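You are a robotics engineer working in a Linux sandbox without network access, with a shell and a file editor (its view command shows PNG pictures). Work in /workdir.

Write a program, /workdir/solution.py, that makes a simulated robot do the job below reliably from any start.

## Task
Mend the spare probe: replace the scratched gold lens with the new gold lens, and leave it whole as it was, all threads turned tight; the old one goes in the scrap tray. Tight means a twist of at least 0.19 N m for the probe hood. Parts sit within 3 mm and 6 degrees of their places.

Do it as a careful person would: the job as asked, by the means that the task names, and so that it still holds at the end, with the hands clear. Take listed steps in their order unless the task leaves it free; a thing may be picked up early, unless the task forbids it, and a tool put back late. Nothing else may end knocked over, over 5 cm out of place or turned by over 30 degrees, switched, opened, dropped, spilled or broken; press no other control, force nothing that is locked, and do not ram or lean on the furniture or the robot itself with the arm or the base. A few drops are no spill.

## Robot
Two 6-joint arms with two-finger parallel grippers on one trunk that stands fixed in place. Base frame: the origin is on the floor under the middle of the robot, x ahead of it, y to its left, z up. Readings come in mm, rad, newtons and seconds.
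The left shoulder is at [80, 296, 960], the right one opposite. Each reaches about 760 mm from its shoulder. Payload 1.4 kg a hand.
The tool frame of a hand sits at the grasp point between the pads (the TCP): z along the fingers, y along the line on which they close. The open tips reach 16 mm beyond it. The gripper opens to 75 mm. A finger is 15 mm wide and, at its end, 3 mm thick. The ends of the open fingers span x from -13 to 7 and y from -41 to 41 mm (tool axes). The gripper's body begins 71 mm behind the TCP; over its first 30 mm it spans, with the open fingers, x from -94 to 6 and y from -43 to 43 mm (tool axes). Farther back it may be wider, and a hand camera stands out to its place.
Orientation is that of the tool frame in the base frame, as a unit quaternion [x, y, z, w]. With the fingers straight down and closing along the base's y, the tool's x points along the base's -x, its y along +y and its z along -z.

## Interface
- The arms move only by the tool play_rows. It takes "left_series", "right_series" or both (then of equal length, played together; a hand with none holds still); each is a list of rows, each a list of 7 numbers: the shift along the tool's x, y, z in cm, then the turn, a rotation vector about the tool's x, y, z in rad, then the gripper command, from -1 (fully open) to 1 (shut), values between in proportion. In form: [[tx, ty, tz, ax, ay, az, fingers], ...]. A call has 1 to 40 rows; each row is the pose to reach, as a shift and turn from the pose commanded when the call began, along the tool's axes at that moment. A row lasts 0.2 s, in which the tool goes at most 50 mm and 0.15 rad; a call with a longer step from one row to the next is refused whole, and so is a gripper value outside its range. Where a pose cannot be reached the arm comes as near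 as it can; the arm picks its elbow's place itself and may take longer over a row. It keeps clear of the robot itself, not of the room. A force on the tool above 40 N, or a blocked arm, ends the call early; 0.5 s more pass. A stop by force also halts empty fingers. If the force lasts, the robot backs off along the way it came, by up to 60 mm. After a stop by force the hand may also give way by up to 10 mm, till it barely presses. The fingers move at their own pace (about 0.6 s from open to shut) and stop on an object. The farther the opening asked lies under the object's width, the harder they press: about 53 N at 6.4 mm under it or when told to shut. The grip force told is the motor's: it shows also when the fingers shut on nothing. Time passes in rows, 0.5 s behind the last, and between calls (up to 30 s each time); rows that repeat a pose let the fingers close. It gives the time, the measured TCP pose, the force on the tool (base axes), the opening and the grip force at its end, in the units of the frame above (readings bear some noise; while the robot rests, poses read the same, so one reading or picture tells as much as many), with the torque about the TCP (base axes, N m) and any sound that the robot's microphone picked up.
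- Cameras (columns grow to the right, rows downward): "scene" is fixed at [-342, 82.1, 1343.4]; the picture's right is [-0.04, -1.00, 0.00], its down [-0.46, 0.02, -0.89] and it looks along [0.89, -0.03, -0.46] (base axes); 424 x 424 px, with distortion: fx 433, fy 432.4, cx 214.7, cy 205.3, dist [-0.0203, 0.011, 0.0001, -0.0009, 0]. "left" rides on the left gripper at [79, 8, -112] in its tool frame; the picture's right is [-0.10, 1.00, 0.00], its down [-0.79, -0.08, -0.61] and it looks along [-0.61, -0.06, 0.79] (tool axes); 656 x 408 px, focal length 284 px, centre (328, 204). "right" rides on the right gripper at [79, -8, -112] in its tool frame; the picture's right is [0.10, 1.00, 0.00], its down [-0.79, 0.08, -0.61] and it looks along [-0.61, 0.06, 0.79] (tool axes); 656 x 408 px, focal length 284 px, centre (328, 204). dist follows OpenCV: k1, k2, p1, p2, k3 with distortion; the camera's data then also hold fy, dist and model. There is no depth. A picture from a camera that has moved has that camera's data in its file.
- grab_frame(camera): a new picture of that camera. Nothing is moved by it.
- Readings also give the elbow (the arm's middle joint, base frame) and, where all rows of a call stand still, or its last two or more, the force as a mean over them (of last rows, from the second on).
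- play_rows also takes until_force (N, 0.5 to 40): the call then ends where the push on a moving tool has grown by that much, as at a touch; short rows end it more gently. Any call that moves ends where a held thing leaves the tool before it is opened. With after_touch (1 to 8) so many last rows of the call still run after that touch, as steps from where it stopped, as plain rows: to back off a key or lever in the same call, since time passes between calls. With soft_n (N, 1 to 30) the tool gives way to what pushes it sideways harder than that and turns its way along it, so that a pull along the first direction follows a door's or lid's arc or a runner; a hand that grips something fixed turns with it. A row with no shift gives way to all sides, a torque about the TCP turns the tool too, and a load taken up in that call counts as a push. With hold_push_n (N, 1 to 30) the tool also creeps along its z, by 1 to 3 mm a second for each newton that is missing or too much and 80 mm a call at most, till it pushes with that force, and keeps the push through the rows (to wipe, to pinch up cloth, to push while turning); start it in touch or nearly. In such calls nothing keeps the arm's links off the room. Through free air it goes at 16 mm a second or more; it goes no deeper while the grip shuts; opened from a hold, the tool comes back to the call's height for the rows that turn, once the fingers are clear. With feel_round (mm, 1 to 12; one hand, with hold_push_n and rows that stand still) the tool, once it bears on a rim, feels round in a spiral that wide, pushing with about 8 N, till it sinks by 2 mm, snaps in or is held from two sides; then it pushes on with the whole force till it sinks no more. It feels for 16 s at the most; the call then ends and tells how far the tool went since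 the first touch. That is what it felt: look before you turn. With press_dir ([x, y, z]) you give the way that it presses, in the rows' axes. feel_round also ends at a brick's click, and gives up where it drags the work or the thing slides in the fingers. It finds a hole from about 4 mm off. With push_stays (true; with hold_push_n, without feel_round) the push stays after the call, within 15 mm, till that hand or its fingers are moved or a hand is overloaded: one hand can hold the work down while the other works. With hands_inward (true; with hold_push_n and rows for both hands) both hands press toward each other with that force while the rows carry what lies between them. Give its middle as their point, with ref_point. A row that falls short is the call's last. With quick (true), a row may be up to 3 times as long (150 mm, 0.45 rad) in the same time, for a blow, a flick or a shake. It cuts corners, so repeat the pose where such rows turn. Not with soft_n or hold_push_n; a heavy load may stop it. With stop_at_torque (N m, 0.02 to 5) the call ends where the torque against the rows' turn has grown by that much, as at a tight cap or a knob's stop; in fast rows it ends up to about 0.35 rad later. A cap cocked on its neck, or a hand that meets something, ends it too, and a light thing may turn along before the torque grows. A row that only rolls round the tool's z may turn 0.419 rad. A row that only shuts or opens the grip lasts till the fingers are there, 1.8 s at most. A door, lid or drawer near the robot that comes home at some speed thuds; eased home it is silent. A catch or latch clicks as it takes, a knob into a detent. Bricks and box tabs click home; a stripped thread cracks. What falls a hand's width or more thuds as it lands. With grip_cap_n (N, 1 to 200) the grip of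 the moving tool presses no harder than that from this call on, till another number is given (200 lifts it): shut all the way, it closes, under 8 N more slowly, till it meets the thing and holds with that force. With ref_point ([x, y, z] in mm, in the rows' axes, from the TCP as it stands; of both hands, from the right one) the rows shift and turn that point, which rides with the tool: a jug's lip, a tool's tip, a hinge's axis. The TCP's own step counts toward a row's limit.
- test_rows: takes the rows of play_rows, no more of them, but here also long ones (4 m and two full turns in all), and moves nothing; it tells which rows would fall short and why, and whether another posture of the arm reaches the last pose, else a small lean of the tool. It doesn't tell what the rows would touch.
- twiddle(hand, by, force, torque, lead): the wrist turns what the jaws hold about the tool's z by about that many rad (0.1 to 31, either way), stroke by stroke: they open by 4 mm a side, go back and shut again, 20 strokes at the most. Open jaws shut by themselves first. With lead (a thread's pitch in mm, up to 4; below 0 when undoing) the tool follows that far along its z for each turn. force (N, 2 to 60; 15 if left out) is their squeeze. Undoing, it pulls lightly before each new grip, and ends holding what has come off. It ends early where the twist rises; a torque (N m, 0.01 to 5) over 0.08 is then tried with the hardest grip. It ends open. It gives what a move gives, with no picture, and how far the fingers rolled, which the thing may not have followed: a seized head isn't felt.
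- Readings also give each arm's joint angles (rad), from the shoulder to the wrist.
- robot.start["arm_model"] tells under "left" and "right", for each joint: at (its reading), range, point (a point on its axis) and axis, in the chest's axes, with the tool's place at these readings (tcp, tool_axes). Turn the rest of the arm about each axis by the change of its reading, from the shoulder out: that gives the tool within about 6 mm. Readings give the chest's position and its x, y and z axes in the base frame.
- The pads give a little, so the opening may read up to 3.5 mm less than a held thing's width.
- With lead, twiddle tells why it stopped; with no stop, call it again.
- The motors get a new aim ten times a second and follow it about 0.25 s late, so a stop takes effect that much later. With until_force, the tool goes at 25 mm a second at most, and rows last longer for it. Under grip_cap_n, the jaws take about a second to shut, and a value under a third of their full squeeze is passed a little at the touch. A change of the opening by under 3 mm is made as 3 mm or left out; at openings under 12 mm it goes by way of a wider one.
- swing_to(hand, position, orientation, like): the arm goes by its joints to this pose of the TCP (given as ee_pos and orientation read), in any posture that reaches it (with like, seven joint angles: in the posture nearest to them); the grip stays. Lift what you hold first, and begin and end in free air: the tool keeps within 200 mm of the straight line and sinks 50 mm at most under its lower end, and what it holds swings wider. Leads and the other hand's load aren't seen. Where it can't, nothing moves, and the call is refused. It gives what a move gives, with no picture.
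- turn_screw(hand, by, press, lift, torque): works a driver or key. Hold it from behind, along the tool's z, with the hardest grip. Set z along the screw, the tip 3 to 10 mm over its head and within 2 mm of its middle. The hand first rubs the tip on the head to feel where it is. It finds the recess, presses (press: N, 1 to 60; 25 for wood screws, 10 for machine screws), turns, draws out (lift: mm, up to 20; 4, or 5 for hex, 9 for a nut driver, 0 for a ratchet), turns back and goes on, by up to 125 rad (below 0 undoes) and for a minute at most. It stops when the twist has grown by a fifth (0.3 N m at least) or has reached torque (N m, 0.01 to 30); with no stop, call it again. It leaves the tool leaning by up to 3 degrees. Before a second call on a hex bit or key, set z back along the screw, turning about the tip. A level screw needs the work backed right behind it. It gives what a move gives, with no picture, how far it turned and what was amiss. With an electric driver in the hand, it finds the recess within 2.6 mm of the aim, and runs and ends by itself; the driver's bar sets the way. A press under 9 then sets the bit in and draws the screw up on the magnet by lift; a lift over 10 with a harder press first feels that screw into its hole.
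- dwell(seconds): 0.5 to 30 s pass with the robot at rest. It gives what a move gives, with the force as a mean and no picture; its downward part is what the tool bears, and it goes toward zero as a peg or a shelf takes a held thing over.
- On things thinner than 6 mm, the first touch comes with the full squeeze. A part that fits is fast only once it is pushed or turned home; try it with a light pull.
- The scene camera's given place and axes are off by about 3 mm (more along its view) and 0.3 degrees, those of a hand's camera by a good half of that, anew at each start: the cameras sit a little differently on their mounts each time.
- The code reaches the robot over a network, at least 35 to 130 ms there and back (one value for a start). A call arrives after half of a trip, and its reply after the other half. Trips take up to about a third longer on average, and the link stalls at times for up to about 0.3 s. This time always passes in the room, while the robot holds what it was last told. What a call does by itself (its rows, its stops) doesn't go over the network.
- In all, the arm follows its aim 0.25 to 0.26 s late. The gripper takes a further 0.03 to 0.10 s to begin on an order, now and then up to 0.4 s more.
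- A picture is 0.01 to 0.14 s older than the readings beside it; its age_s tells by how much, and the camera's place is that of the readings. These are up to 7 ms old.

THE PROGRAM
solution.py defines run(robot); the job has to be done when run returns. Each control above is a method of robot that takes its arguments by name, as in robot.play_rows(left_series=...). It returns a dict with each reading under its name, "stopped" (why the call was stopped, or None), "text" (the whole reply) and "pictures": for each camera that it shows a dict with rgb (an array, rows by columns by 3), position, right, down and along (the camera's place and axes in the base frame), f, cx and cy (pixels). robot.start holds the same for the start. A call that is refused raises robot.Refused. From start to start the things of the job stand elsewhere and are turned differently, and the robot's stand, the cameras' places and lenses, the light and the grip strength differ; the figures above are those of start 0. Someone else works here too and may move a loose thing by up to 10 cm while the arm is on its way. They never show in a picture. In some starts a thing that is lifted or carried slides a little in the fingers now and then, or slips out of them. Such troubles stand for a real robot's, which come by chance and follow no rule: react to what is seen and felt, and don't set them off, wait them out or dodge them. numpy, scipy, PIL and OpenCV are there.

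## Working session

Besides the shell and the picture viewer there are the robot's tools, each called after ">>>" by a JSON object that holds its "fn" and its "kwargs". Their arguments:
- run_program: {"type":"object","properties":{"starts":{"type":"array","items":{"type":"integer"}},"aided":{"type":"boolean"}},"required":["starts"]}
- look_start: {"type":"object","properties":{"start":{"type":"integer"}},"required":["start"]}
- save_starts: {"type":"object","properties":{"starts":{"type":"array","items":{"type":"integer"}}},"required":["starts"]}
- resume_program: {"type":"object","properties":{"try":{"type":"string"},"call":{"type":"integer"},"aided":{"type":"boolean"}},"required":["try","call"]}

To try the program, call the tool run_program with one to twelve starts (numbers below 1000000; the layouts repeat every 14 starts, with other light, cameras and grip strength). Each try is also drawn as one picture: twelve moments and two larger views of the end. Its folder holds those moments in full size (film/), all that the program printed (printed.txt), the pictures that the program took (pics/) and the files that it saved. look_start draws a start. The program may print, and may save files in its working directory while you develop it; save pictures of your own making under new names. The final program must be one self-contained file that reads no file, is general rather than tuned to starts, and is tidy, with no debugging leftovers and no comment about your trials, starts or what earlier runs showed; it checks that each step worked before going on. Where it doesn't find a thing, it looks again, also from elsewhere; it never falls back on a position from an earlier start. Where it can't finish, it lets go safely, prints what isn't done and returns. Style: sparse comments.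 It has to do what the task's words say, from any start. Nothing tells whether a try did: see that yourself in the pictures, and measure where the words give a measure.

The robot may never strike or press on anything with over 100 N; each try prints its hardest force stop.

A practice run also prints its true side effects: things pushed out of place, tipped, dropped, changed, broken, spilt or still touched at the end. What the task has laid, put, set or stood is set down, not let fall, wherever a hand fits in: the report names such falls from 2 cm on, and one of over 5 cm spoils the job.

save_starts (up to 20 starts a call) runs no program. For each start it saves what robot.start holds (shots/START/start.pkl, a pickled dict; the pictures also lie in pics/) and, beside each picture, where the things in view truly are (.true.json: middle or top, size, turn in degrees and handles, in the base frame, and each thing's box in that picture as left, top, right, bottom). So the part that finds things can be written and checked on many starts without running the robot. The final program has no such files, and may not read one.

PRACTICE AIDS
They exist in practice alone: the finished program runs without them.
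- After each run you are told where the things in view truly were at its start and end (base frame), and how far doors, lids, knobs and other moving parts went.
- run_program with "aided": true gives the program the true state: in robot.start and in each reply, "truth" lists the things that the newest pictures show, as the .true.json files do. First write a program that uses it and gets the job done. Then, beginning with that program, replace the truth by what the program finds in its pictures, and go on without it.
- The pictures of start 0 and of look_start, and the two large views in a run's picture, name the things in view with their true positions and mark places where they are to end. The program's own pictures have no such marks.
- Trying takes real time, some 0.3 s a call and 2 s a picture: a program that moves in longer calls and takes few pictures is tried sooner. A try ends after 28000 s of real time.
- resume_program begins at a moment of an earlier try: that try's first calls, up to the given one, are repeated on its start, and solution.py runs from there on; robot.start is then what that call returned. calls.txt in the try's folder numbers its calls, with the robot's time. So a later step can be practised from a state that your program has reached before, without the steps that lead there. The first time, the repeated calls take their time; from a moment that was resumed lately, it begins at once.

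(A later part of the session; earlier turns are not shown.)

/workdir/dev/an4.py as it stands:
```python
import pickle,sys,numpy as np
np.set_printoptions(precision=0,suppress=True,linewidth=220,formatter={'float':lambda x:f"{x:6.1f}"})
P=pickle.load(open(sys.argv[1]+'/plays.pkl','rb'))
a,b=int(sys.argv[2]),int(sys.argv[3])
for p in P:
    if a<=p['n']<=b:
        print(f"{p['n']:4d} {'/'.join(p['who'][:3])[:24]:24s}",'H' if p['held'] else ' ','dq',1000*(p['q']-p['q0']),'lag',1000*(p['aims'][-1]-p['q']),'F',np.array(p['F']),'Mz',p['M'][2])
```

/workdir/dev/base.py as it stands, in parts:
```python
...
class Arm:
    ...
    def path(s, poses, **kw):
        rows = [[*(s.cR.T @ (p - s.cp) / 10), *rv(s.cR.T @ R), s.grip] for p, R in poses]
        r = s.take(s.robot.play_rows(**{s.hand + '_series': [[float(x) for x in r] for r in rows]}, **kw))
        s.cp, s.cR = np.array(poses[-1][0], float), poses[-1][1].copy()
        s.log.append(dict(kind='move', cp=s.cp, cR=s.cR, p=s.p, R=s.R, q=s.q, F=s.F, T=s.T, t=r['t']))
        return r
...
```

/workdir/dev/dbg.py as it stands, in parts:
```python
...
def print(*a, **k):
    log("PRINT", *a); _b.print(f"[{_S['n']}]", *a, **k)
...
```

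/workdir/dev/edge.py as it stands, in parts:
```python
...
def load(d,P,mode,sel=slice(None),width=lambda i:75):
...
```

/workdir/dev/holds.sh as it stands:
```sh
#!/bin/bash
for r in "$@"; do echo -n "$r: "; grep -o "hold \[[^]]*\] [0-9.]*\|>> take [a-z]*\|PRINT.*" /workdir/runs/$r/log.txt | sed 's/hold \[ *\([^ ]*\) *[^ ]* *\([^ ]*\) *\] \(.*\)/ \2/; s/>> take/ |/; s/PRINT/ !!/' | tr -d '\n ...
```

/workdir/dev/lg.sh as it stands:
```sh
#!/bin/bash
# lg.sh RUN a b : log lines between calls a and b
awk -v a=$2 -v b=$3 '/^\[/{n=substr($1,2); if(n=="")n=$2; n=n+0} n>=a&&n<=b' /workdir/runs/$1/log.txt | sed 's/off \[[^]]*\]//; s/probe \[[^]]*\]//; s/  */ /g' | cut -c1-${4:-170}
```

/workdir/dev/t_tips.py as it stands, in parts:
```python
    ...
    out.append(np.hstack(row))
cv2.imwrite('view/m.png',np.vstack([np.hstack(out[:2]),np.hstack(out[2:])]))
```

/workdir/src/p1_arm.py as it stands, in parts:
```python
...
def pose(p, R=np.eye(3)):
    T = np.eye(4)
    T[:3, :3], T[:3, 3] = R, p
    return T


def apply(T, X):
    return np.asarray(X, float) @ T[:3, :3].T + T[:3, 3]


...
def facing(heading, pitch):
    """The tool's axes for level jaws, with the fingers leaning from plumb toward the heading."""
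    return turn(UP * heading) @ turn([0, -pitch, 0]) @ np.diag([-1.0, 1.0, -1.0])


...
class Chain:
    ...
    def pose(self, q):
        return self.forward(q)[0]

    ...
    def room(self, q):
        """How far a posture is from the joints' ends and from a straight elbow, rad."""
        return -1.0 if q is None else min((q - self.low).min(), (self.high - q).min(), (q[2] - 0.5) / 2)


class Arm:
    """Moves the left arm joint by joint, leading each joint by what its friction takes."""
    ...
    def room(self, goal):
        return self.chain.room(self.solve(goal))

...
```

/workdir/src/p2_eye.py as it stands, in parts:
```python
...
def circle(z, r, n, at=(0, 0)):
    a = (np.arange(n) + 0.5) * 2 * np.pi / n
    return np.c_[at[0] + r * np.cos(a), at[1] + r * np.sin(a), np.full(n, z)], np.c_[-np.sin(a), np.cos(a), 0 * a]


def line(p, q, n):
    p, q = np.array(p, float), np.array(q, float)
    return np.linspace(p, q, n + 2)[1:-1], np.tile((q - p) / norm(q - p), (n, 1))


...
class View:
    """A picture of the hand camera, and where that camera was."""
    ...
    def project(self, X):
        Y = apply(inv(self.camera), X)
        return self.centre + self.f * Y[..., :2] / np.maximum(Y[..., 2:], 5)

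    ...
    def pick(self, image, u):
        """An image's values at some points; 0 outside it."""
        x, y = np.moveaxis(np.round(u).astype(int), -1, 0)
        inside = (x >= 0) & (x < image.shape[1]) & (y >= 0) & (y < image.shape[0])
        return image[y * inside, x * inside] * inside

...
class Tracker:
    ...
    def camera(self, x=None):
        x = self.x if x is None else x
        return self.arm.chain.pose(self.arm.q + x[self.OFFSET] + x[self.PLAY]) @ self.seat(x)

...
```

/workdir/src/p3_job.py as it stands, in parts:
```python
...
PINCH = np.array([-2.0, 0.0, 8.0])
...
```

```bash
cd /workdir; dev/holds.sh $(ls runs | grep 017_) | cut -c1-420; dev/lg.sh 017_start109 88 140 200| grep -v "tray 0.0"; python3 - <<'E'
import pickle,numpy as np
np.set_printoptions(precision=1,suppress=True,linewidth=220)
P=pickle.load(open('/workdir/runs/017_start109/plays.pkl','rb'))
for p in P:
    if 100<=p['n']<=128: print(p['n'],p['who'][:2],p['tool'],p['width'],p['F'])
E
```

```text
017_start100:  | hood -18.8 -18.6 | red 7. 7.5 | blue 6.3 6.9 | scratched 5.5 5.7 | new 5.5 5.9 4.9 4.6 4.3 | blue 6.7 6.3 5.8 5.9 5.8 | red 6.2 6.6 5.4 5.4 5.3 | hood -20.5 -20.5 -20.5 -20.5 -20.1 -19.9 -19.9
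017_start101:  | hood !! hood: it slipped out of the fingers | hood -19.4 -19.3 | red 6. !! red ring: it slipped out of the fingers | red 5.8 6. | blue !! blue ring: the fingers missed the blue ring | blue 7.1 !! blue ring: it slipped out of the fingers | blue 6.3 7.3 | scratched !! scratched lens: the fingers missed the scratched lens | scratched 6.3 6.3 | new !! new lens: the new lens is not where it was !! new len
017_start102:  | hood -19.2 !! hood: it slipped out of the fingers | red 6.5 7. | blue 7. 7.2 | scratched 7.6 7.7 | new 4.4 4.2 4. 4.1 | blue 6. 5.6 5.6 | red 5.8 5.6 5.2 5.3 5.3 | hood -21.1 -21.2 -21.2 -21.2 -21.2 -21.2 -21.1
017_start103:  | hood -19.5 -19.4 | red 6.8 7.4 | blue 7.1 7.4 | scratched 7.9 7.9 | new 5.7 5.1 5.3 5.3 5.2 | blue 6.4 6.6 6. 6.2 6. | red 7.3 7. 6.5 | hood -20.2 -20.2 -20.1 -20.1 -20.3 -20.4
017_start104:  | hood -19.3 -19.4 | red 7.4 7.6 | blue 5.8 6.1 | scratched 8.9 8.6 | new 6.4 5.9 5.2 5.1 | blue 6.7 6.8 6.4 6.4 | red 5.2 5.4 4.6 4.6 4.5 | hood -19.9 -19.7 -19.7 -19.6 -19.7
017_start105:  | hood -20.8 -20.6 | red 6.9 7.5 | blue 6.5 6.6 | scratched 6.2 6.3 | new 5. 4.4 3.9 3.8 | blue 6.2 6.5 5.4 5.1 | red 7.2 6.2 5.7 5.5 5.4 | hood -20.1 -20. -20. -20. -20. -20. -20.1 -20.1
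017_start106:  | hood -19.8 -19.7 | red 7.1 7.1 | blue 8.7 9.1 | scratched 7.6 7.4 | new 4.7 4.2 4.2 | blue 7.1 6.9 6.6 | red 6.4 6.5 6.1 | hood -20.5 -20.6 -20.5 -20.5 -20.6 -20.6 -20.6
017_start109:  | hood -19.1 -19. !! Stopped: the rings on the probe cannot be told apart. Not done: put the scratched lens in the tray; fit the new lens; put the other rings back; screw the hood on tight.
017_start110:  | hood -19.7 -19.6 | red 6.7 6.8 | blue 7.4 8.1 | scratched 7.2 7.5 | new 5.4 5. 4.4 | blue 6.9 7.2 6.8 6.6 6.7 | red 5.5 6.1 4.6 4.7 4.9 | hood -19.3 -19.2 -19.2 -19.3 -19.3 -19.3 -19.5 -19.4 -19.4
017_start111:  !! Stopped: a place is out of the arm's reach. Not done: take off the hood; put the scratched lens in the tray; fit the new lens; put the other rings back; screw the hood on tight.
017_start98:  | hood -19.9 -19.9 | red 6.8 6.6 | blue 7.2 7.3 | scratched 7.1 6.9 | new 5.8 5.3 4.7 4.6 4.6 | blue 5.5 5.9 5.8 | red 6.5 6.8 6.7 6.7 | hood -19.8 -19.8 -19.8 -19.8 -19.9 -19.9 -19.9
017_start99:  | hood -19.4 -19.2 | red 5.4 6.9 | blue 7.1 7.5 | scratched !! scratched lens: the hand cannot get at the scratched lens | scratched 9. 8.7 | new 6.7 5.9 5.6 5.8 5.5 5.3 5.6 5.3 5.4 | blue 6.5 6. 5.1 4.8 5.1 | red 5.7 4.7 3.6 3.7 | hood -20.3 -20.2 -20.2 -20.2 -20.2 -20.2
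[ 93 234.4] spot hood [312. 28. 804.8]
[ 93 234.4] >> take hood [312. 28. 804.8]
[ 93 234.4] pitch hood 12.0 16.0
[ 97 238.4] look 10 ['0.85'] 
 T probe hood: [406.0, 124.0, 841.0] z[809.0, 873.0] tilt 0 yaw 138.0
[ 101 244.0] look 11 ['0.81'] 
[ 106 250.3] look 12 ['0.82'] 
[ 128 283.1] look 13 ['0.93', '0.93', '0.81'] held [ -1.7 -0.4 198.5] lean [0.9 0.2] hold [ -9.5 -0. -19.1] 16.1 
 T probe hood: [404.0, 122.0, 905.0] z[873.0, 938.0] tilt 1 yaw 138.0 
 T red stop ring: [406.0, 124.0, 849.0] z[839.0, 860.0] tilt 0 yaw -45.0 
 T blue lens: [406.0, 124.0, 834.0] z[824.0, 845.0] tilt 0 yaw -45.0 
 T scratched gold lens: [406.0, 124.0, 819.0] z[809.0, 830.0] tilt 0 yaw -45.0
[ 128 283.1] >> set_down [312. 28. 804.8]
[ 131 288.5] look 14 ['0.88', '0.88'] held [-80.1 -99.6 98.6] lean [0.2 0.2] hold [ -9.5 -0.1 -19. ] 15.9 
 T probe hood: [328.0, 26.0, 806.0] z[773.0, 838.0] tilt 0 yaw 119.0 
 T red stop ring: [379.0, 66.0, 750.0] z[740.0, 761.0] tilt 180 yaw -21.0 
 T scratched gold lens: [407.0, 124.0, 819.0] z[809.0, 830.0] tilt 0 yaw -45.0
[ 131 288.5] tray 0.75 (array([498.2, 76.3]), 129)
[ 139 301.3] >> release
100 ['follow', 'move'] [388.8 128.7 862.3] 70.2 [0.3, -0.3, 1.1]
102 ['creep', 'glide'] [390.8 128.2 862.7] 70.2 [1.4, -1.1, 0.4]
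103 ['creep', 'glide'] [386.8 129.5 856.6] 70.2 [-1.3, 0.9, 0.9]
104 ['creep', 'glide'] [387.2 129.6 853.3] 70.2 [1.5, -1.4, 0.0]
105 ['creep', 'glide'] [387.2 128.3 852.5] 70.2 [-1.4, 0.0, 2.1]
107 ['creep', 'settle'] [387.4 129.8 852. ] 70.2 [-1.2, 1.0, 0.6]
108 ['relax', 'clamp'] [387.3 129.1 852.9] 70.2 [-0.8, -0.5, -0.1]
109 ['jaws', 'clamp'] [387.4 129.2 853. ] 42.4 [0.5, 0.3, 0.3]
110 ['creep', 'glide'] [387.6 129.  854.2] 42.4 [3.4, -2.0, -1.2]
111 ['creep', 'glide'] [387.1 129.7 856.1] 42.4 [3.5, -1.3, -2.8]
112 ['creep', 'glide'] [387.3 129.5 858.2] 42.4 [1.9, -1.1, -2.4]
113 ['creep', 'glide'] [386.2 129.4 858. ] 42.4 [-2.0, 1.0, -2.0]
114 ['creep', 'glide'] [385.9 130.9 860.5] 42.4 [-1.8, 1.6, -1.8]
115 ['creep', 'glide'] [386.5 130.1 861.7] 42.4 [1.2, -1.7, -2.2]
116 ['creep', 'glide'] [386.5 129.9 866.8] 42.4 [0.5, 1.0, -3.7]
117 ['creep', 'glide'] [387.4 129.3 872.6] 42.4 [-0.4, 0.0, -3.0]
118 ['creep', 'glide'] [388.  129.7 878.7] 42.4 [0.3, -0.4, -3.5]
119 ['creep', 'glide'] [387.3 129.7 884.7] 42.4 [1.7, -1.5, -2.2]
120 ['creep', 'glide'] [387. 129. 889.] 42.4 [-0.9, 0.6, -2.4]
121 ['creep', 'glide'] [386.7 130.2 894. ] 42.4 [0.0, -0.1, -2.7]
122 ['creep', 'glide'] [387.9 128.9 899.7] 42.4 [-2.5, 1.6, -2.0]
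123 ['creep', 'glide'] [387.7 129.7 906. ] 42.4 [1.7, -0.9, -2.0]
124 ['creep', 'glide'] [387.6 129.5 912.4] 42.4 [-2.2, 1.5, -2.4]
125 ['creep', 'glide'] [388.3 128.6 916.9] 42.4 [-1.8, 0.8, -2.2]
126 ['creep', 'glide'] [386.4 130.3 917.7] 42.4 [0.7, -0.8, -1.4]
127 ['creep', 'glide'] [386.8 129.4 918.4] 42.4 [2.2, -1.2, -1.4]
```

```bash
cd /workdir; python3 dev/an4.py runs/017_start109 127 131 | cut -c1-170;  python3 - <<'E'
import pickle,numpy as np
np.set_printoptions(precision=1,suppress=True,linewidth=220)
exec(open('src/p1_arm.py').read())
ch=Chain(pickle.load(open('shots/11/start.pkl','rb')))
P=pickle.load(open('/workdir/runs/017_start109/plays.pkl','rb'))
for p in P:
    if 127<=p['n']<=131:
        print(p['n'],p['who'][:3],p['tool'],ch.pose(p['q'])[:3,3],'lead',p['lead'][0]*1000,p['lead'][1]*1000)
        if len(p['aims'])>5:
            print('  a0',ch.pose(p['a0'])[:3,3],1000*(p['a0']-p['q0']))
            for a in p['aims']: print('    ',ch.pose(a)[:3,3],1000*(a-p['q0']))
E
```

```text
 127 creep/glide/take         H dq [  -1.6   -1.8    0.0   -3.1   -6.3    3.8] lag [   1.6  -37.5   -7.6  -23.4  -11.0   13.1] F [   2.2   -1.2   -1.4] Mz -0.04
 129 follow/travel/set_down   H dq [ 343.1   58.2  179.6 -242.5    9.0   10.0] lag [  10.3   24.2    4.7  -19.7   13.2   -9.1] F [   1.2    0.2    0.5] Mz 0.04
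 130 follow/move/travel       H dq [   1.8   74.5   65.2 -140.6   -0.4   -1.9] lag [   6.2   22.9   12.9  -25.8    6.1   -9.1] F [   0.2   -0.6    1.1] Mz 0.08
127 ['creep', 'glide', 'take'] [386.8 129.4 918.4] [400.3 117.4 921.3] lead [ -8.  -36.4 -29.5 -22.2 -15.6 -10.7] [ 8.  25.5 14.3 13.3 10.4 15. ]
129 ['follow', 'travel', 'set_down'] [307.6  32.7 855.9] [317.8  16.4 859.5] lead [ -8.  -37.5 -29.5 -23.4 -11.  -10.7] [ 8.  25.5 14.3 13.3 10.4 13.1]
  a0 [406.8 110.7 938.6] [  1.6 -37.5  -7.6 -23.4 -11.   13.1]
     [401.5 115.6 928.7] [  5.6 -26.2  10.  -16.4   6.5  -0.3]
     [395.3 106.1 931.8] [ 36.2 -44.7  23.9 -26.9  10.   -0.9]
     [388.6  97.6 931.3] [ 64.7 -50.4  33.6 -31.9  11.8  -0.2]
     [379.5  90.4 901.1] [ 93.4  13.7  61.7 -62.3  12.7   0.5]
     [372.5  82.  893.9] [122.2  16.7  87.5 -92.2  13.6   1.3]
     [365.5  73.6 886.7] [ 151.2   21.6  111.  -121.7   14.6    2. ]
     [358.6  65.2 879.9] [ 180.2   27.9  131.4 -149.4   15.6    2.5]
     [354.9  54.1 900.8] [ 209.3  -30.7  132.7 -151.5   16.7    2.9]
     [345.   48.2 879.2] [ 238.3   28.9  133.4 -154.3   17.8    3.1]
     [338.   39.9 871.9] [ 267.3   39.7  149.5 -182.1   18.9    3.1]
     [331.1  31.6 864.7] [ 296.2   52.2  163.3 -209.4   20.     2.7]
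     [324.1  23.3 857.4] [ 324.9   66.4  175.  -236.1   21.1    2. ]
     [317.2  15.1 850.2] [ 353.4   82.3  184.4 -262.2   22.1    0.9]
     [317.2  15.1 850.2] [ 353.4   82.3  184.4 -262.2   22.1    0.9]
130 ['follow', 'move', 'travel'] [307.8  31.5 817.5] [318.2  15.  821. ] lead [ -8.  -37.5 -29.5 -23.4 -11.  -10.7] [ 8.  25.5 14.3 13.3 10.4 13.1]
  a0 [317.2  15.1 850.2] [ 10.3  24.2   4.7 -19.7  13.2  -9.1]
     [316.   16.7 851. ] [  4.1  17.9  10.  -16.4   2.1  -1.2]
     [315.3  16.6 839.9] [  6.3  38.5  28.7 -52.2   3.6  -3.6]
     [315.5  16.4 832.6] [  6.8  52.2  42.3 -81.    4.1  -5.4]
     [315.7  16.2 825.2] [   7.2   66.6   55.1 -109.6    4.7   -7.3]
     [315.9  16.  817.8] [   7.6   81.6   67.  -138.1    5.2   -9.1]
     [316.1  15.8 810.4] [   8.1   97.4   78.1 -166.4    5.7  -11. ]
     [316.1  15.8 810.4] [   8.1   97.4   78.1 -166.4    5.7  -11. ]
```

```bash
cd /workdir; dev/lg.sh 017_start101 105 440 150| grep -v "tray 0.0\|pitch\|>> let_go\|>> release\|check_probe\|\] look [0-9]* \[[^]]*\] *$" | head -120; dev/lg.sh 017_start111 0 20 150; dev/lg.sh 017_start99 236 250 150 | grep -v "look"
```

```text
[ 110 261.1] STOP play_rows stopped in row 5 (left hand): the held thing left the tool; the commanded pose is now the measured one | t: 261.1 left_ee_
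[ 111 263.1] PRINT hood: it slipped out of the fingers
[ 111 263.1] >> locate hood
 T red stop ring: [441.0, 159.0, 849.0] z[839.0, 860.0] tilt 0 yaw -45.0
[ 113 265.1] tray 1.0 (array([494.1, 14.4]), 92)
[ 113 265.1] refit new lens 0.93 [549.9 -95.1 761. ] [551.6 -95.9 759.3]
[ 113 265.1] >> unscrew
[ 140 327.3] spot hood [348. 88. 804.8]
[ 140 327.3] >> take hood [348. 88. 804.8]
[ 175 377.3] look 19 ['0.96', '0.96', '0.89'] held [ -0.8 0.3 199.7] lean [-0.1 0.1] hold [ -9.9 0.3 -19.4] 15.8 
 T probe hood: [441.0, 159.0, 907.0] z[874.0, 939.0] tilt 0 yaw 141.0 
 T red stop ring: [442.0, 159.0, 849.0] z[839.0, 860.0] tilt 0 yaw -45.0 
 T blue lens: [442.0, 159.0, 834.0] z[824.0, 845.0] tilt 0 yaw -45.0 
 T scratched gold lens: [442.0, 159.0, 819.0] z[809.0, 830.0] tilt 0 yaw -45.0
[ 175 377.3] >> set_down [348. 88. 804.8]
[ 178 382.9] look 20 ['0.93', '0.93'] held [-105.9 -71.7 96.1] lean [ 0.9 -0.6] hold [-10. 0.3 -19.3] 15.8 
 T probe hood: [335.0, 89.0, 804.0] z[771.0, 837.0] tilt 1 yaw 124.0
[ 178 382.9] tray 0.38 (array([487.5, 22.2]), 93)
[ 178 382.9] refit new lens 0.88 [548.7 -91.1 761. ] [553.5 -95.6 759. ]
 T probe hood: [338.0, 88.0, 772.0] z[740.0, 805.0] tilt 0 yaw 124.0
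[ 190 400.4] refit hood 0.93 [345.9 88. 804.9] [346. 89.1 805. ]
[ 193 405.8] stack {'gold': [np.float64(0.2222222222222222), np.float64(0.0), np.float64(0.0)], 'blue': [np.float64(0.0), np.float64(1.0), np.float64(
[ 193 405.8] spot red ring [372. 268. 761.]
[ 193 405.8] >> take red ring [372. 268. 761.]
[ 215 435.2] look 26 ['0.85', '0.85', '0.88'] held [ -1.3 0.9 143.2] lean [-0.6 0.2] hold [-2.4 0.1 6. ] 15.2 
 T red stop ring: [441.0, 160.0, 873.0] z[862.0, 883.0] tilt 0 yaw -44.0
[ 215 435.2] >> set_down [372. 268. 761.]
[ 217 441.3] STOP play_rows stopped in row 13 (left hand): the held thing left the tool; the commanded pose is now the measured one | t: 441.3 left_ee
[ 218 443.3] PRINT red ring: it slipped out of the fingers
[ 218 443.3] >> locate red ring
 T red stop ring: [380.0, 216.0, 755.0] z[734.0, 776.0] tilt 90 yaw 12.0
[ 220 445.3] tray 1.0 (array([494.3, 15.5]), 92)
[ 220 445.3] refit new lens 0.98 [548.8 -91.2 761. ] [553.4 -96.8 757.6]
[ 220 445.3] refit red ring 0.32 [389. 217.3 761. ] None
[ 224 452.3] tray 1.0 (array([494.4, 14. ]), 92)
[ 224 452.3] refit new lens 0.92 [552.5 -94.5 761. ] [551.6 -94.9 759.8]
[ 224 452.3] refit red ring 0.4 [388.4 216.7 761. ] None
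[ 226 455.3] tray 0.94 (array([494.9, 14.3]), 93)
[ 226 455.3] refit new lens 0.86 [550.3 -94.4 761. ] [550.9 -94. 760.3]
[ 226 455.3] spot red ring [372. 268. 761.]
[ 226 455.3] >> take red ring [372. 268. 761.]
[ 230 462.7] refit red ring 0.89 [449.4 164. 864.4] [449.5 162.7 846. ]
[ 234 467.8] refit red ring 0.9 [449.5 162.7 846. ] [450.7 162.3 844.3]
[ 239 474.2] refit red ring 0.92 [450.7 162.3 844.3] [450.6 162.2 844.5]
[ 248 487.0] look 33 ['0.84', '0.82', '0.79'] held [ -1.8 1.4 126.7] lean [-0.1 -0.1] hold [-2. 0.1 5.8] 15.6 
 T blue lens: [440.0, 161.0, 856.0] z[845.0, 867.0] tilt 1 yaw -45.0
[ 248 487.0] >> set_down [372. 268. 761.]
[ 252 494.4] look 34 ['0.80', '0.79'] held [-80.8 106. 54.6] lean [0.2 0.1] hold [-2.1 0.1 6. ] 15.3 
 T blue lens: [361.0, 266.0, 785.0] z[775.0, 796.0] tilt 1 yaw -32.0
[ 252 494.4] tray 0.88 (array([491.9, 14.7]), 95)
[ 252 494.4] refit new lens 0.89 [543.5 -84.4 761. ] [551.5 -96.9 757.2]
 T blue lens: [364.0, 264.0, 750.0] z[740.0, 761.0] tilt 0 yaw -32.0
[ 265 512.9] refit red ring 0.9 [372.7 267.6 759.7] [372.4 267.1 759.9]
[ 265 512.9] spot blue ring [384. 4. 761.]
[ 265 512.9] >> take blue ring [384. 4. 761.]
[ 279 535.4] PRINT blue ring: the fingers missed the blue ring
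[ 279 535.4] >> locate blue ring
[ 281 537.4] tray 1.0 (array([493.2, 14.5]), 91)
[ 281 537.4] refit new lens 0.95 [549.6 -93.2 761. ] [553.5 -96.8 758. ]
[ 285 544.1] tray 1.0 (array([494.1, 16.8]), 92)
[ 285 544.1] refit new lens 0.91 [550.5 -92.3 761. ] [551.3 -94.6 759.6]
[ 285 544.1] refit red ring 0.42 [388.9 216.9 761. ] None
[ 285 544.1] spot blue ring [384. 4. 761.]
[ 285 544.1] >> take blue ring [384. 4. 761.]
[ 289 552.0] refit blue ring 0.94 [441.2 169.3 845.7] [449.9 162.7 830.5]
[ 294 558.6] refit blue ring 0.93 [449.9 162.7 830.5] [450.6 162.3 829.6]
[ 299 564.9] refit blue ring 0.89 [450.6 162.3 829.6] [450.6 162.3 829.6]
[ 309 579.4] look 44 ['0.91', '0.90', '0.63'] held [ -0.2 -0.1 112.7] lean [-0.3 0.2] hold [-2.6 0. 7.1] 15.6 
 T scratched gold lens: [442.0, 159.0, 842.0] z[832.0, 853.0] tilt 0 yaw -45.0
[ 309 579.4] >> set_down [384. 4. 761.]
[ 310 581.6] STOP play_rows stopped in row 6 (left hand): the held thing left the tool; the commanded pose is now the measured one | t: 581.6 left_ee_
[ 311 583.6] PRINT blue ring: it slipped out of the fingers
[ 311 583.6] >> locate blue ring
 T scratched gold lens: [442.0, 159.0, 819.0] z[809.0, 830.0] tilt 0 yaw -9.0
[ 313 585.6] tray 1.0 (array([493.3, 14.6]), 93)
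[ 313 585.6] refit new lens 0.95 [551.1 -94.6 761. ] [551.9 -95.1 759.7]
[ 317 591.9] tray 1.0 (array([494.5, 15.5]), 93)
[ 317 591.9] refit new lens 0.92 [551.9 -93.5 761. ] [552. -94.5 759.4]
[ 317 591.9] refit red ring 0.34 [389. 216.9 761. ] None
[ 317 591.9] spot blue ring [384. 4. 761.]
[ 317 591.9] >> take blue ring [384. 4. 761.]
[ 321 600.1] refit blue ring 0.95 [441.1 169.3 845.8] [449.8 162.6 830.6]
[ 325 605.2] refit blue ring 0.91 [449.8 162.6 830.6] [450.8 162.1 829.3]
[ 331 613.2] refit blue ring 0.9 [450.8 162.1 829.3] [450.9 162.1 829.3]
[ 343 630.7] look 50 ['0.85', '0.85', '0.62'] held [ 1.4 -0.2 114.4] lean [-0.6 -0.1] hold [-2.8 -0.1 6.3] 15.7 
 T scratched gold lens: [443.0, 159.0, 845.0] z[834.0, 855.0] tilt 1 yaw -9.0
[ 343 630.7] >> set_down [384. 4. 761.]
[ 347 638.1] look 51 ['0.83', '0.83'] held [ -67. -157.2 51.9] lean [ 0.4 -0.6] hold [-2.4 -0.1 7.3] 16.1 
 T scratched gold lens: [374.0, 4.0, 781.0] z[770.0, 793.0] tilt 2 yaw -30.0
[ 347 638.1] tray 0.5 (array([496.5, 13.4]), 92)
 T scratched gold lens: [376.0, 3.0, 750.0] z[740.0, 761.0] tilt 0 yaw -30.0
[ 360 656.6] refit blue ring 0.85 [385.8 3.5 761.4] [385.6 3.4 761.6]
[ 360 656.6] >> take scratched lens [496.5 13.4 764. ]
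[ 375 678.8] PRINT scratched lens: the fingers missed the scratched lens
[ 375 678.8] >> locate scratched lens
[ 377 680.8] tray 1.0 (array([493.9, 13.9]), 92)
[ 377 680.8] refit new lens 0.98 [550.1 -94.1 761. ] [552.4 -96.5 758.4]
[ 377 680.8] refit scratched lens 0.91 [384.7 1.1 761. ] [384.2 4.5 759.2]
[ 377 680.8] >> take scratched lens [493.9 13.9 764. ]
[ 381 687.5] refit scratched lens 0.85 [384.2 4.5 759.2] [385.2 4.5 759.8]
[ 384 690.9] refit scratched lens 0.88 [385.2 4.5 759.8] [384.7 4.2 760.2]
[ 391 700.4] refit scratched lens 0.88 [384.7 4.2 760.2] [385.2 3.3 759.8]
[ 397 708.8] look 60 ['0.82', '0.82'] held [ -64.1 -159.2 45.6] lean [-0.4 0.6] hold [-1.3 0. 6.3] 15.4 
 T scratched gold lens: [377.0, 2.0, 774.0] z[764.0, 785.0] tilt 0 yaw -30.0
[ 397 708.8] >> set_down [493.9 13.9 764. ]
[ 400 713.7] look 61 ['0.83', '0.82'] held [ 44.9 -147.9 75.8] lean [-0.2 0.4] hold [-1.3 -0. 6.3] 15.3 
 T scratched gold lens: [486.0, 10.0, 806.0] z[795.0, 816.0] tilt 0 yaw 8.0
[ 400 713.7] tray 0.94 (array([494.6, 19.8]), 93)
[ 400 713.7] refit new lens 0.95 [551.9 -93.1 761. ] [553.9 -93.8 758.9]
 T scratched gold lens: [486.0, 17.0, 754.0] z[744.0, 765.0] tilt 0 yaw 9.0 
 T scrap tray: [482.0, 15.0, 752.0] z[740.0, 764.0] tilt 0 yaw 92.0
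[ 414 733.7] refit scratched lens 0.84 [495. 18.7 765.3] [495.6 19. 765.7]
[ 414 733.7] >> take new lens [450.4 162.3 829.7]
 T gold lens: [599.0, -44.0, 750.0] z[740.0, 761.0] tilt 0 yaw 156.0
[ 419 741.6] refit new lens 0.15 [552.5 -93.1 760.8] None
[ 419 741.6] PRINT new lens: the new lens is not where it was
[ 421 744.0] >> locate new lens
[ 423 746.6] refit scratched lens 0.92 [611.1 -42. 761. ] [610.4 -42.2 761.2]
[ 426 755.1] tray 1.0 (array([494.8, 14.2]), 94)
[ 426 755.1] refit scratched lens 0.82 [607.4 -41.6 761. ] [607.1 -40.4 760.6]
[ 1 3.2] >> survey
[ 4 6.5] look 1 [] 
 T probe hood: [513.0, 88.0, 837.0] z[805.0, 869.0] tilt 0 yaw -45.0 
 T gold lens: [468.0, 166.0, 750.0] z[740.0, 761.0] tilt 0 yaw -168.0
[ 6 9.6] look 2 [] 
 T scrap tray: [634.0, -21.0, 752.0] z[740.0, 764.0] tilt 0 yaw -91.0
[ 8 12.4] look 3 ['0.93'] 
[ 10 15.9] look 4 ['0.89'] 
 T red stop ring: [513.0, 88.0, 849.0] z[839.0, 860.0] tilt 0 yaw -45.0
[ 11 17.7] PRINT Stopped: a place is out of the arm's reach. Not done: take off the hood; put the scratched lens in the tray; fit the new lens; put th
[ 11 17.7] >> let_go
[ 14 24.1] end cpu 0.8
[ 238 463.9] >> release
 T blue lens: [436.0, 263.0, 750.0] z[740.0, 761.0] tilt 0 yaw -34.0
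[ 242 467.9] refit blue ring 0.75 [444.8 268.7 759.3] [443.9 269.1 759.8]
[ 242 467.9] >> take scratched lens [661.7 97.9 764. ]
[ 242 467.9] pitch scratched lens -3.31 40.0
[ 242 467.9] PRINT scratched lens: the hand cannot get at the scratched lens
[ 242 467.9] >> let_go
[ 244 471.4] >> locate scratched lens
[ 246 473.9] check_probe scratched lens 0 0.81 [0.5 0.2 0. ] [1.3 1.3]
[ 246 473.9] tray 0.25 (array([713.1, 81.1]), -4)
[ 246 473.9] refit new lens 0.83 [529.1 -30.1 761. ] [533.9 -39.6 755.8]
[ 246 473.9] refit blue ring 0.8 [443.6 268.5 761. ] [444.5 268.7 759.6]
[ 246 473.9] refit red ring 0.95 [440.8 66.9 761. ] [444.1 62. 756.7]
```

```bash
cd /workdir; cat > dev/lib.py <<'E'
import pickle,glob,json,sys,os
def log(*a): pass
exec(open('/workdir/src/p1_arm.py').read()); exec(open('/workdir/src/p2_eye.py').read()); exec(open('/workdir/src/p3_job.py').read())
np.set_printoptions(precision=2,suppress=True,linewidth=200)
def load_views(run):
    V=pickle.load(open(f'{run}/views.pkl','rb'))
    pics=sorted(glob.glob(f'{run}/pics/*_left.png'))[1:]
    out=[]
    for (n,cam,fits,op),f in zip(V,pics):
        v=View.__new__(View); rgb=cv2.imread(f)[...,::-1]
        v.rgb=cv2.GaussianBlur(rgb.astype(np.float32),(0,0),0.6); j=json.load(open(f[:-4]+'.json')) if os.path.exists(f[:-4]+'.json') else {}
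        v.f=j.get('f',284.); v.centre=np.array([j.get('cx',328.),j.get('cy',204.)]); v.camera=cam; v.open=op
        v.frame=cv2.erode(np.ones(rgb.shape[:2],np.uint8),np.ones((7,7)),borderValue=0); v.fits=fits; v.n=n; v.file=f
        out.append(v)
    return out
E
cat > dev/t_col.py <<'E'
exec(open('/workdir/dev/lib.py').read())
import matplotlib; matplotlib.use('Agg'); import matplotlib.pyplot as plt
fig,ax=plt.subplots(2,3,figsize=(18,10)); ax=ax.ravel()
for run in sorted(glob.glob('runs/01[67]_*')):
    S=[];Tb=[];H=[]
    for v in load_views(run):
        hsv=cv2.cvtColor(v.rgb/255,cv2.COLOR_RGB2HSV)
        for isring,C,sc in v.fits:
            if sc>0.78 and isring:
                T=v.camera@C; eye=apply(inv(T),v.camera[:3,3]); a0=np.arctan2(eye[1],eye[0])
                X=np.array([(15*np.cos(a0+a),15*np.sin(a0+a),z) for a in np.linspace(-.9,.9,5) for z in (-4,-11)]+[(13.2*np.cos(a),13.2*np.sin(a),0) for a in np.arange(8)*np.pi/4])
                u=np.round(v.project(apply(T,X))).astype(int); ok=(u>0).all(1)&(u<[655,407]).all(1)
                S+=list(v.rgb[u[ok,1],u[ok,0]])
                if T[2,3]<768:
                    X=circle(-21,28,12)[0]; u=np.round(v.project(apply(T,X))).astype(int); ok=(u>0).all(1)&(u<[655,407]).all(1)&(v.pick(v.open,u)>0)
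                    Tb+=list(v.rgb[u[ok,1],u[ok,0]])
    if not S: continue
    S=np.array(S);Tb=np.array(Tb)
    for A,k in ((S,0),(Tb,1)):
        if not len(A): continue
        h=cv2.cvtColor(A[None].astype(np.float32)/255,cv2.COLOR_RGB2HSV)[0]
        ax[k].scatter((h[:,0]+30)%360-30,h[:,1],s=3,c=np.clip(A/160,0,1))
        L=np.log(A+4); ax[3+k].scatter(L[:,2]-L[:,0],L[:,1]-(L[:,0]+L[:,2])/2,s=3,c=np.clip(A/160,0,1))
    if len(Tb):
        L=np.log(np.vstack([S,Tb])+4)-np.median(np.log(Tb+4),0); ax[5].scatter(L[:,2]-L[:,0],L[:,1]-(L[:,0]+L[:,2])/2,s=3,c=np.clip(np.vstack([S,Tb])/160,0,1))
for a in ax: a.grid()
for k in (0,1): ax[k].set_xlim(-30,330); ax[k].set_ylim(0,1)
plt.tight_layout(); plt.savefig('view/m.png',dpi=80)
E
python3 dev/t_col.py; cat > dev/t_lean.py <<'E'
exec(open('/workdir/dev/lib.py').read())
class R: start=pickle.load(open('shots/0/start.pkl','rb'))
arm=Arm(R); print(arm.chain.low,arm.chain.high)
for p in (40,-38):
  print('pitch',p,' heading-bearing:',list(range(-180,180,30)))
  for r in (250,300,350,400,450,500,550,600):
    b=-0.5; pt=np.r_[arm.chain.point[0,:2]+r*np.array([np.cos(b),np.sin(b)]),757]
    print(r,' '.join(f"{arm.room(pose(pt-facing(b+np.radians(s),np.radians(p))@PINCH,facing(b+np.radians(s),np.radians(p)))):5.2f}" for s in range(-180,180,30)))
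E
python3 dev/t_lean.py
```

```text
[-2.58 -1.54  0.03 -1.54  0.03 -2.06] [3.02 2.06 3.05 1.54 3.11 2.06]
pitch 40  heading-bearing: [-180, -150, -120, -90, -60, -30, 0, 30, 60, 90, 120, 150]
250 -1.08 -0.77 -0.40  0.09  0.43  0.17  0.07  0.17  0.43  0.09 -0.40 -0.77
300 -1.08 -0.76 -0.37  0.15  0.62  0.36  0.27  0.36  0.62  0.15 -0.37 -0.76
350 -1.08 -0.75 -0.34  0.20  0.82  0.57  0.48  0.57  0.82  0.20 -0.34 -0.75
400 -1.08 -0.74 -0.32  0.23  0.75  0.78  0.70  0.78  0.75  0.23 -0.32 -0.74
450 -1.00 -1.00 -0.31  0.26  0.62  0.77  0.81  0.77  0.62  0.26 -0.31 -1.00
500 -1.00 -1.00 -1.00  0.14  0.48  0.64  0.69  0.64  0.48  0.14 -1.00 -1.00
550 -1.00 -1.00 -1.00 -1.00  0.28  0.49  0.55  0.49  0.28 -1.00 -1.00 -1.00
600 -1.00 -1.00 -1.00 -1.00 -1.00  0.29  0.37  0.29 -1.00 -1.00 -1.00 -1.00
pitch -38  heading-bearing: [-180, -150, -120, -90, -60, -30, 0, 30, 60, 90, 120, 150]
250 -1.08 -0.17  0.48  0.84  0.56  0.34  0.27  0.34  0.56  0.84  0.47 -0.17
300 -1.08 -0.30  0.44  0.73  0.42  0.16  0.06  0.16  0.42  0.73  0.44 -0.30
350 -1.08 -0.38  0.35  0.62  0.26 -0.11 -1.00 -0.11  0.26  0.62  0.34 -0.38
400 -1.08 -0.43  0.27  0.48 -0.00 -1.00 -1.00 -1.00 -0.00  0.48  0.27 -0.43
450 -1.08 -0.46  0.22  0.30 -1.00 -1.00 -1.00 -1.00 -1.00  0.30  0.22 -0.46
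500 -1.08 -0.49  0.18 -0.06 -1.00 -1.00 -1.00 -1.00 -1.00 -0.06  0.18 -0.49
550 -1.08 -0.51  0.14 -1.00 -1.00 -1.00 -1.00 -1.00 -1.00 -1.00  0.14 -0.51
600 -1.08 -0.52  0.05 -1.00 -1.00 -1.00 -1.00 -1.00 -1.00 -1.00  0.06 -0.52Traceback (most recent call last):
  File "/workdir/dev/t_col.py", line 2, in <module>
    import matplotlib; matplotlib.use('Agg'); import matplotlib.pyplot as plt
    ^^^^^^^^^^^^^^^^^
ModuleNotFoundError: No module named 'matplotlib'
```

View /workdir/view/m.png

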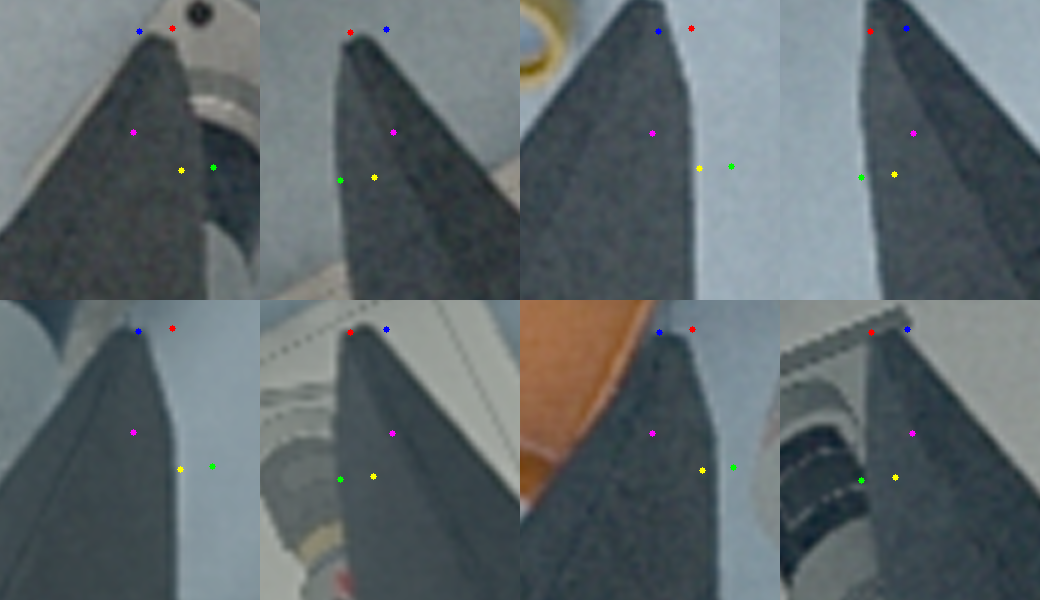

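```bash
cd /workdir; cat > dev/t_col.py <<'E'
exec(open('/workdir/dev/lib.py').read())
W=np.full((500,1500,3),255,np.uint8)
def dots(k,x,y,A,xr,yr):
    for a,b,c in zip(x,y,np.clip(A*1.6,0,255)):
        cv2.circle(W,(int(k*750+(a-xr[0])/(xr[1]-xr[0])*740),int(490-(b-yr[0])/(yr[1]-yr[0])*480)),1,[int(t) for t in c[::-1]],-1)
for h in range(-30,331,30): x=int((h+30)/360*740); cv2.line(W,(x,0),(x,500),(220,220,220)); cv2.putText(W,str(h),(x,498),0,.35,0)
for s in np.arange(0,1.01,.1): y=int(490-s*480); cv2.line(W,(0,y),(740,y),(220,220,220)); cv2.putText(W,f"{s:.1f}",(0,y),0,.35,0)
for a in np.arange(-2.5,1.6,.5): x=int(750+(a+2.5)/4*740); cv2.line(W,(x,0),(x,500),(220,220,220)); cv2.putText(W,str(a),(x,498),0,.35,0)
for s in np.arange(-1.5,1.01,.25): y=int(490-(s+1.5)/2.5*480); cv2.line(W,(750,y),(1500,y),(220,220,220)); cv2.putText(W,f"{s:.2f}",(750,y),0,.35,0)
for run in sorted(glob.glob('runs/01[67]_*')):
    S=[];Tb=[];H=[]
    for v in load_views(run):
        for isring,C,sc in v.fits:
            T=v.camera@C; eye=apply(inv(T),v.camera[:3,3]); a0=np.arctan2(eye[1],eye[0])
            def get(X):
                u=np.round(v.project(apply(T,X))).astype(int); ok=(u>0).all(1)&(u<[655,407]).all(1)
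                return list(v.rgb[u[ok,1],u[ok,0]])
            if sc>0.78 and isring:
                S+=get(np.array([(15*np.cos(a0+a),15*np.sin(a0+a),z) for a in np.linspace(-.9,.9,5) for z in (-4,-11)]))
                if T[2,3]<763: Tb+=get(circle(-21,26,12)[0][np.cos((np.arange(12)+.5)*np.pi/6-a0)>0])
            elif sc>.8 and T[2,3]>790:
                H+=get(np.array([(22*np.cos(a0+a),22*np.sin(a0+a),z) for a in np.linspace(-.9,.9,5) for z in (-14,-30,-55)]))
    if not S or not Tb: continue
    print(run,np.median(Tb,0))
    A=np.array(S+Tb+H[::2])
    h=cv2.cvtColor(A[None].astype(np.float32)/255,cv2.COLOR_RGB2HSV)[0]
    dots(0,(h[:,0]+30)%360-30,h[:,1],A,(-30,330),(0,1))
    L=np.log(A+4)-np.median(np.log(np.array(Tb)+4),0); dots(1,L[:,2]-L[:,0],L[:,1]-(L[:,0]+L[:,2])/2,A,(-2.5,1.5),(-1.5,1))
cv2.imwrite('view/m.png',W)
E
python3 dev/t_col.py
```

```text
runs/016_start10 [75.15 85.87 89.86]
runs/016_start9 [ 83.99 101.74 115.07]
runs/017_start100 [66.08 78.54 80.98]
runs/017_start101 [77.22 88.93 96.21]
runs/017_start102 [52.48 62.53 67.13]
runs/017_start103 [ 75.66  96.14 110.23]
runs/017_start104 [70.39 86.25 94.24]
runs/017_start105 [54.38 65.95 71.38]
runs/017_start106 [72.95 84.5  91.02]
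runs/017_start109 [ 72.46  90.   100.18]
runs/017_start110 [60.45 71.3  79.74]
runs/017_start98 [54.27 63.42 71.56]
runs/017_start99 [58.22 71.71 77.18]
```

View /workdir/view/m.png

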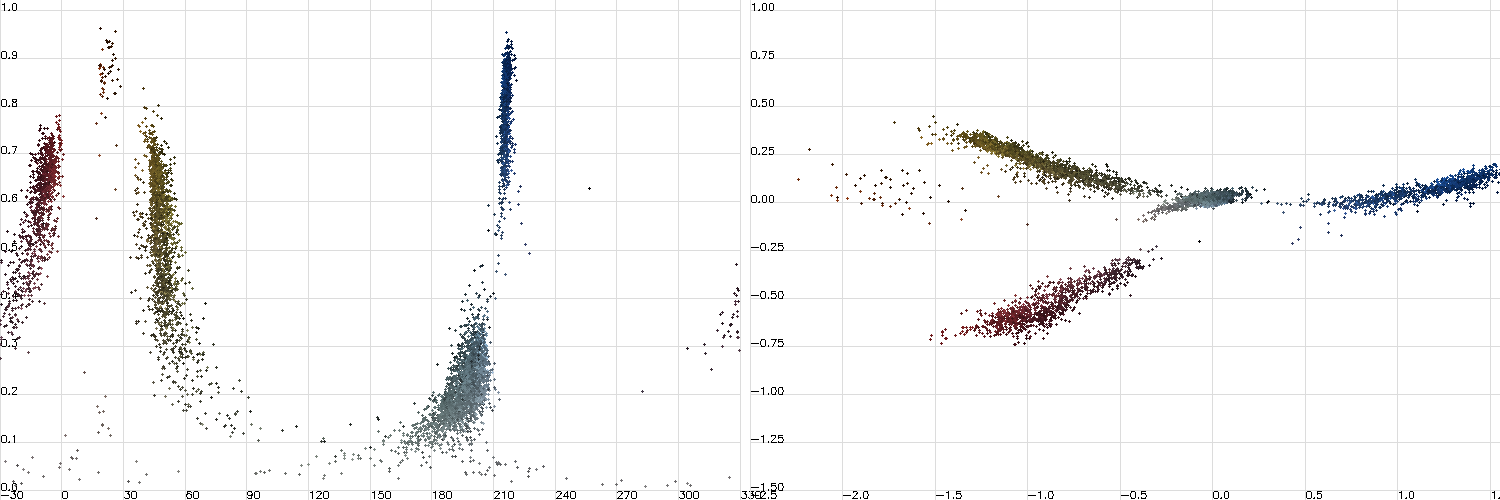

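```bash
cd /workdir; cat > dev/t_top.py <<'E'
exec(open('/workdir/dev/lib.py').read())
ims=[]
for run,p,n0 in (('runs/017_start101',(389,218,755),218),('runs/017_start109',(363,68,750),130)):
    c=[]
    for v in load_views(run):
        if v.n<n0: continue
        u=v.project(np.array(p,float)); d=apply(inv(v.camera),np.array(p,float))[2]
        if v.pick(v.open,u[None])[0] and d>30: c.append((d,v,u))
    for d,v,u in sorted(c,key=lambda t:t[0])[:4]:
        r=int(34*284/d); x,y=u.astype(int); im=np.pad(v.rgb,((r,r),(r,r),(0,0)))[y:y+2*r,x:x+2*r,::-1]
        im=cv2.resize(np.clip(im*1.8,0,255).astype(np.uint8),(260,260),interpolation=cv2.INTER_CUBIC); cv2.putText(im,f"{v.n} {d:.0f}",(3,12),0,.45,(0,255,255)); ims.append(im)
cv2.imwrite('view/m.png',np.hstack(ims))
E
python3 dev/t_top.py
```

```text
(no output)
```

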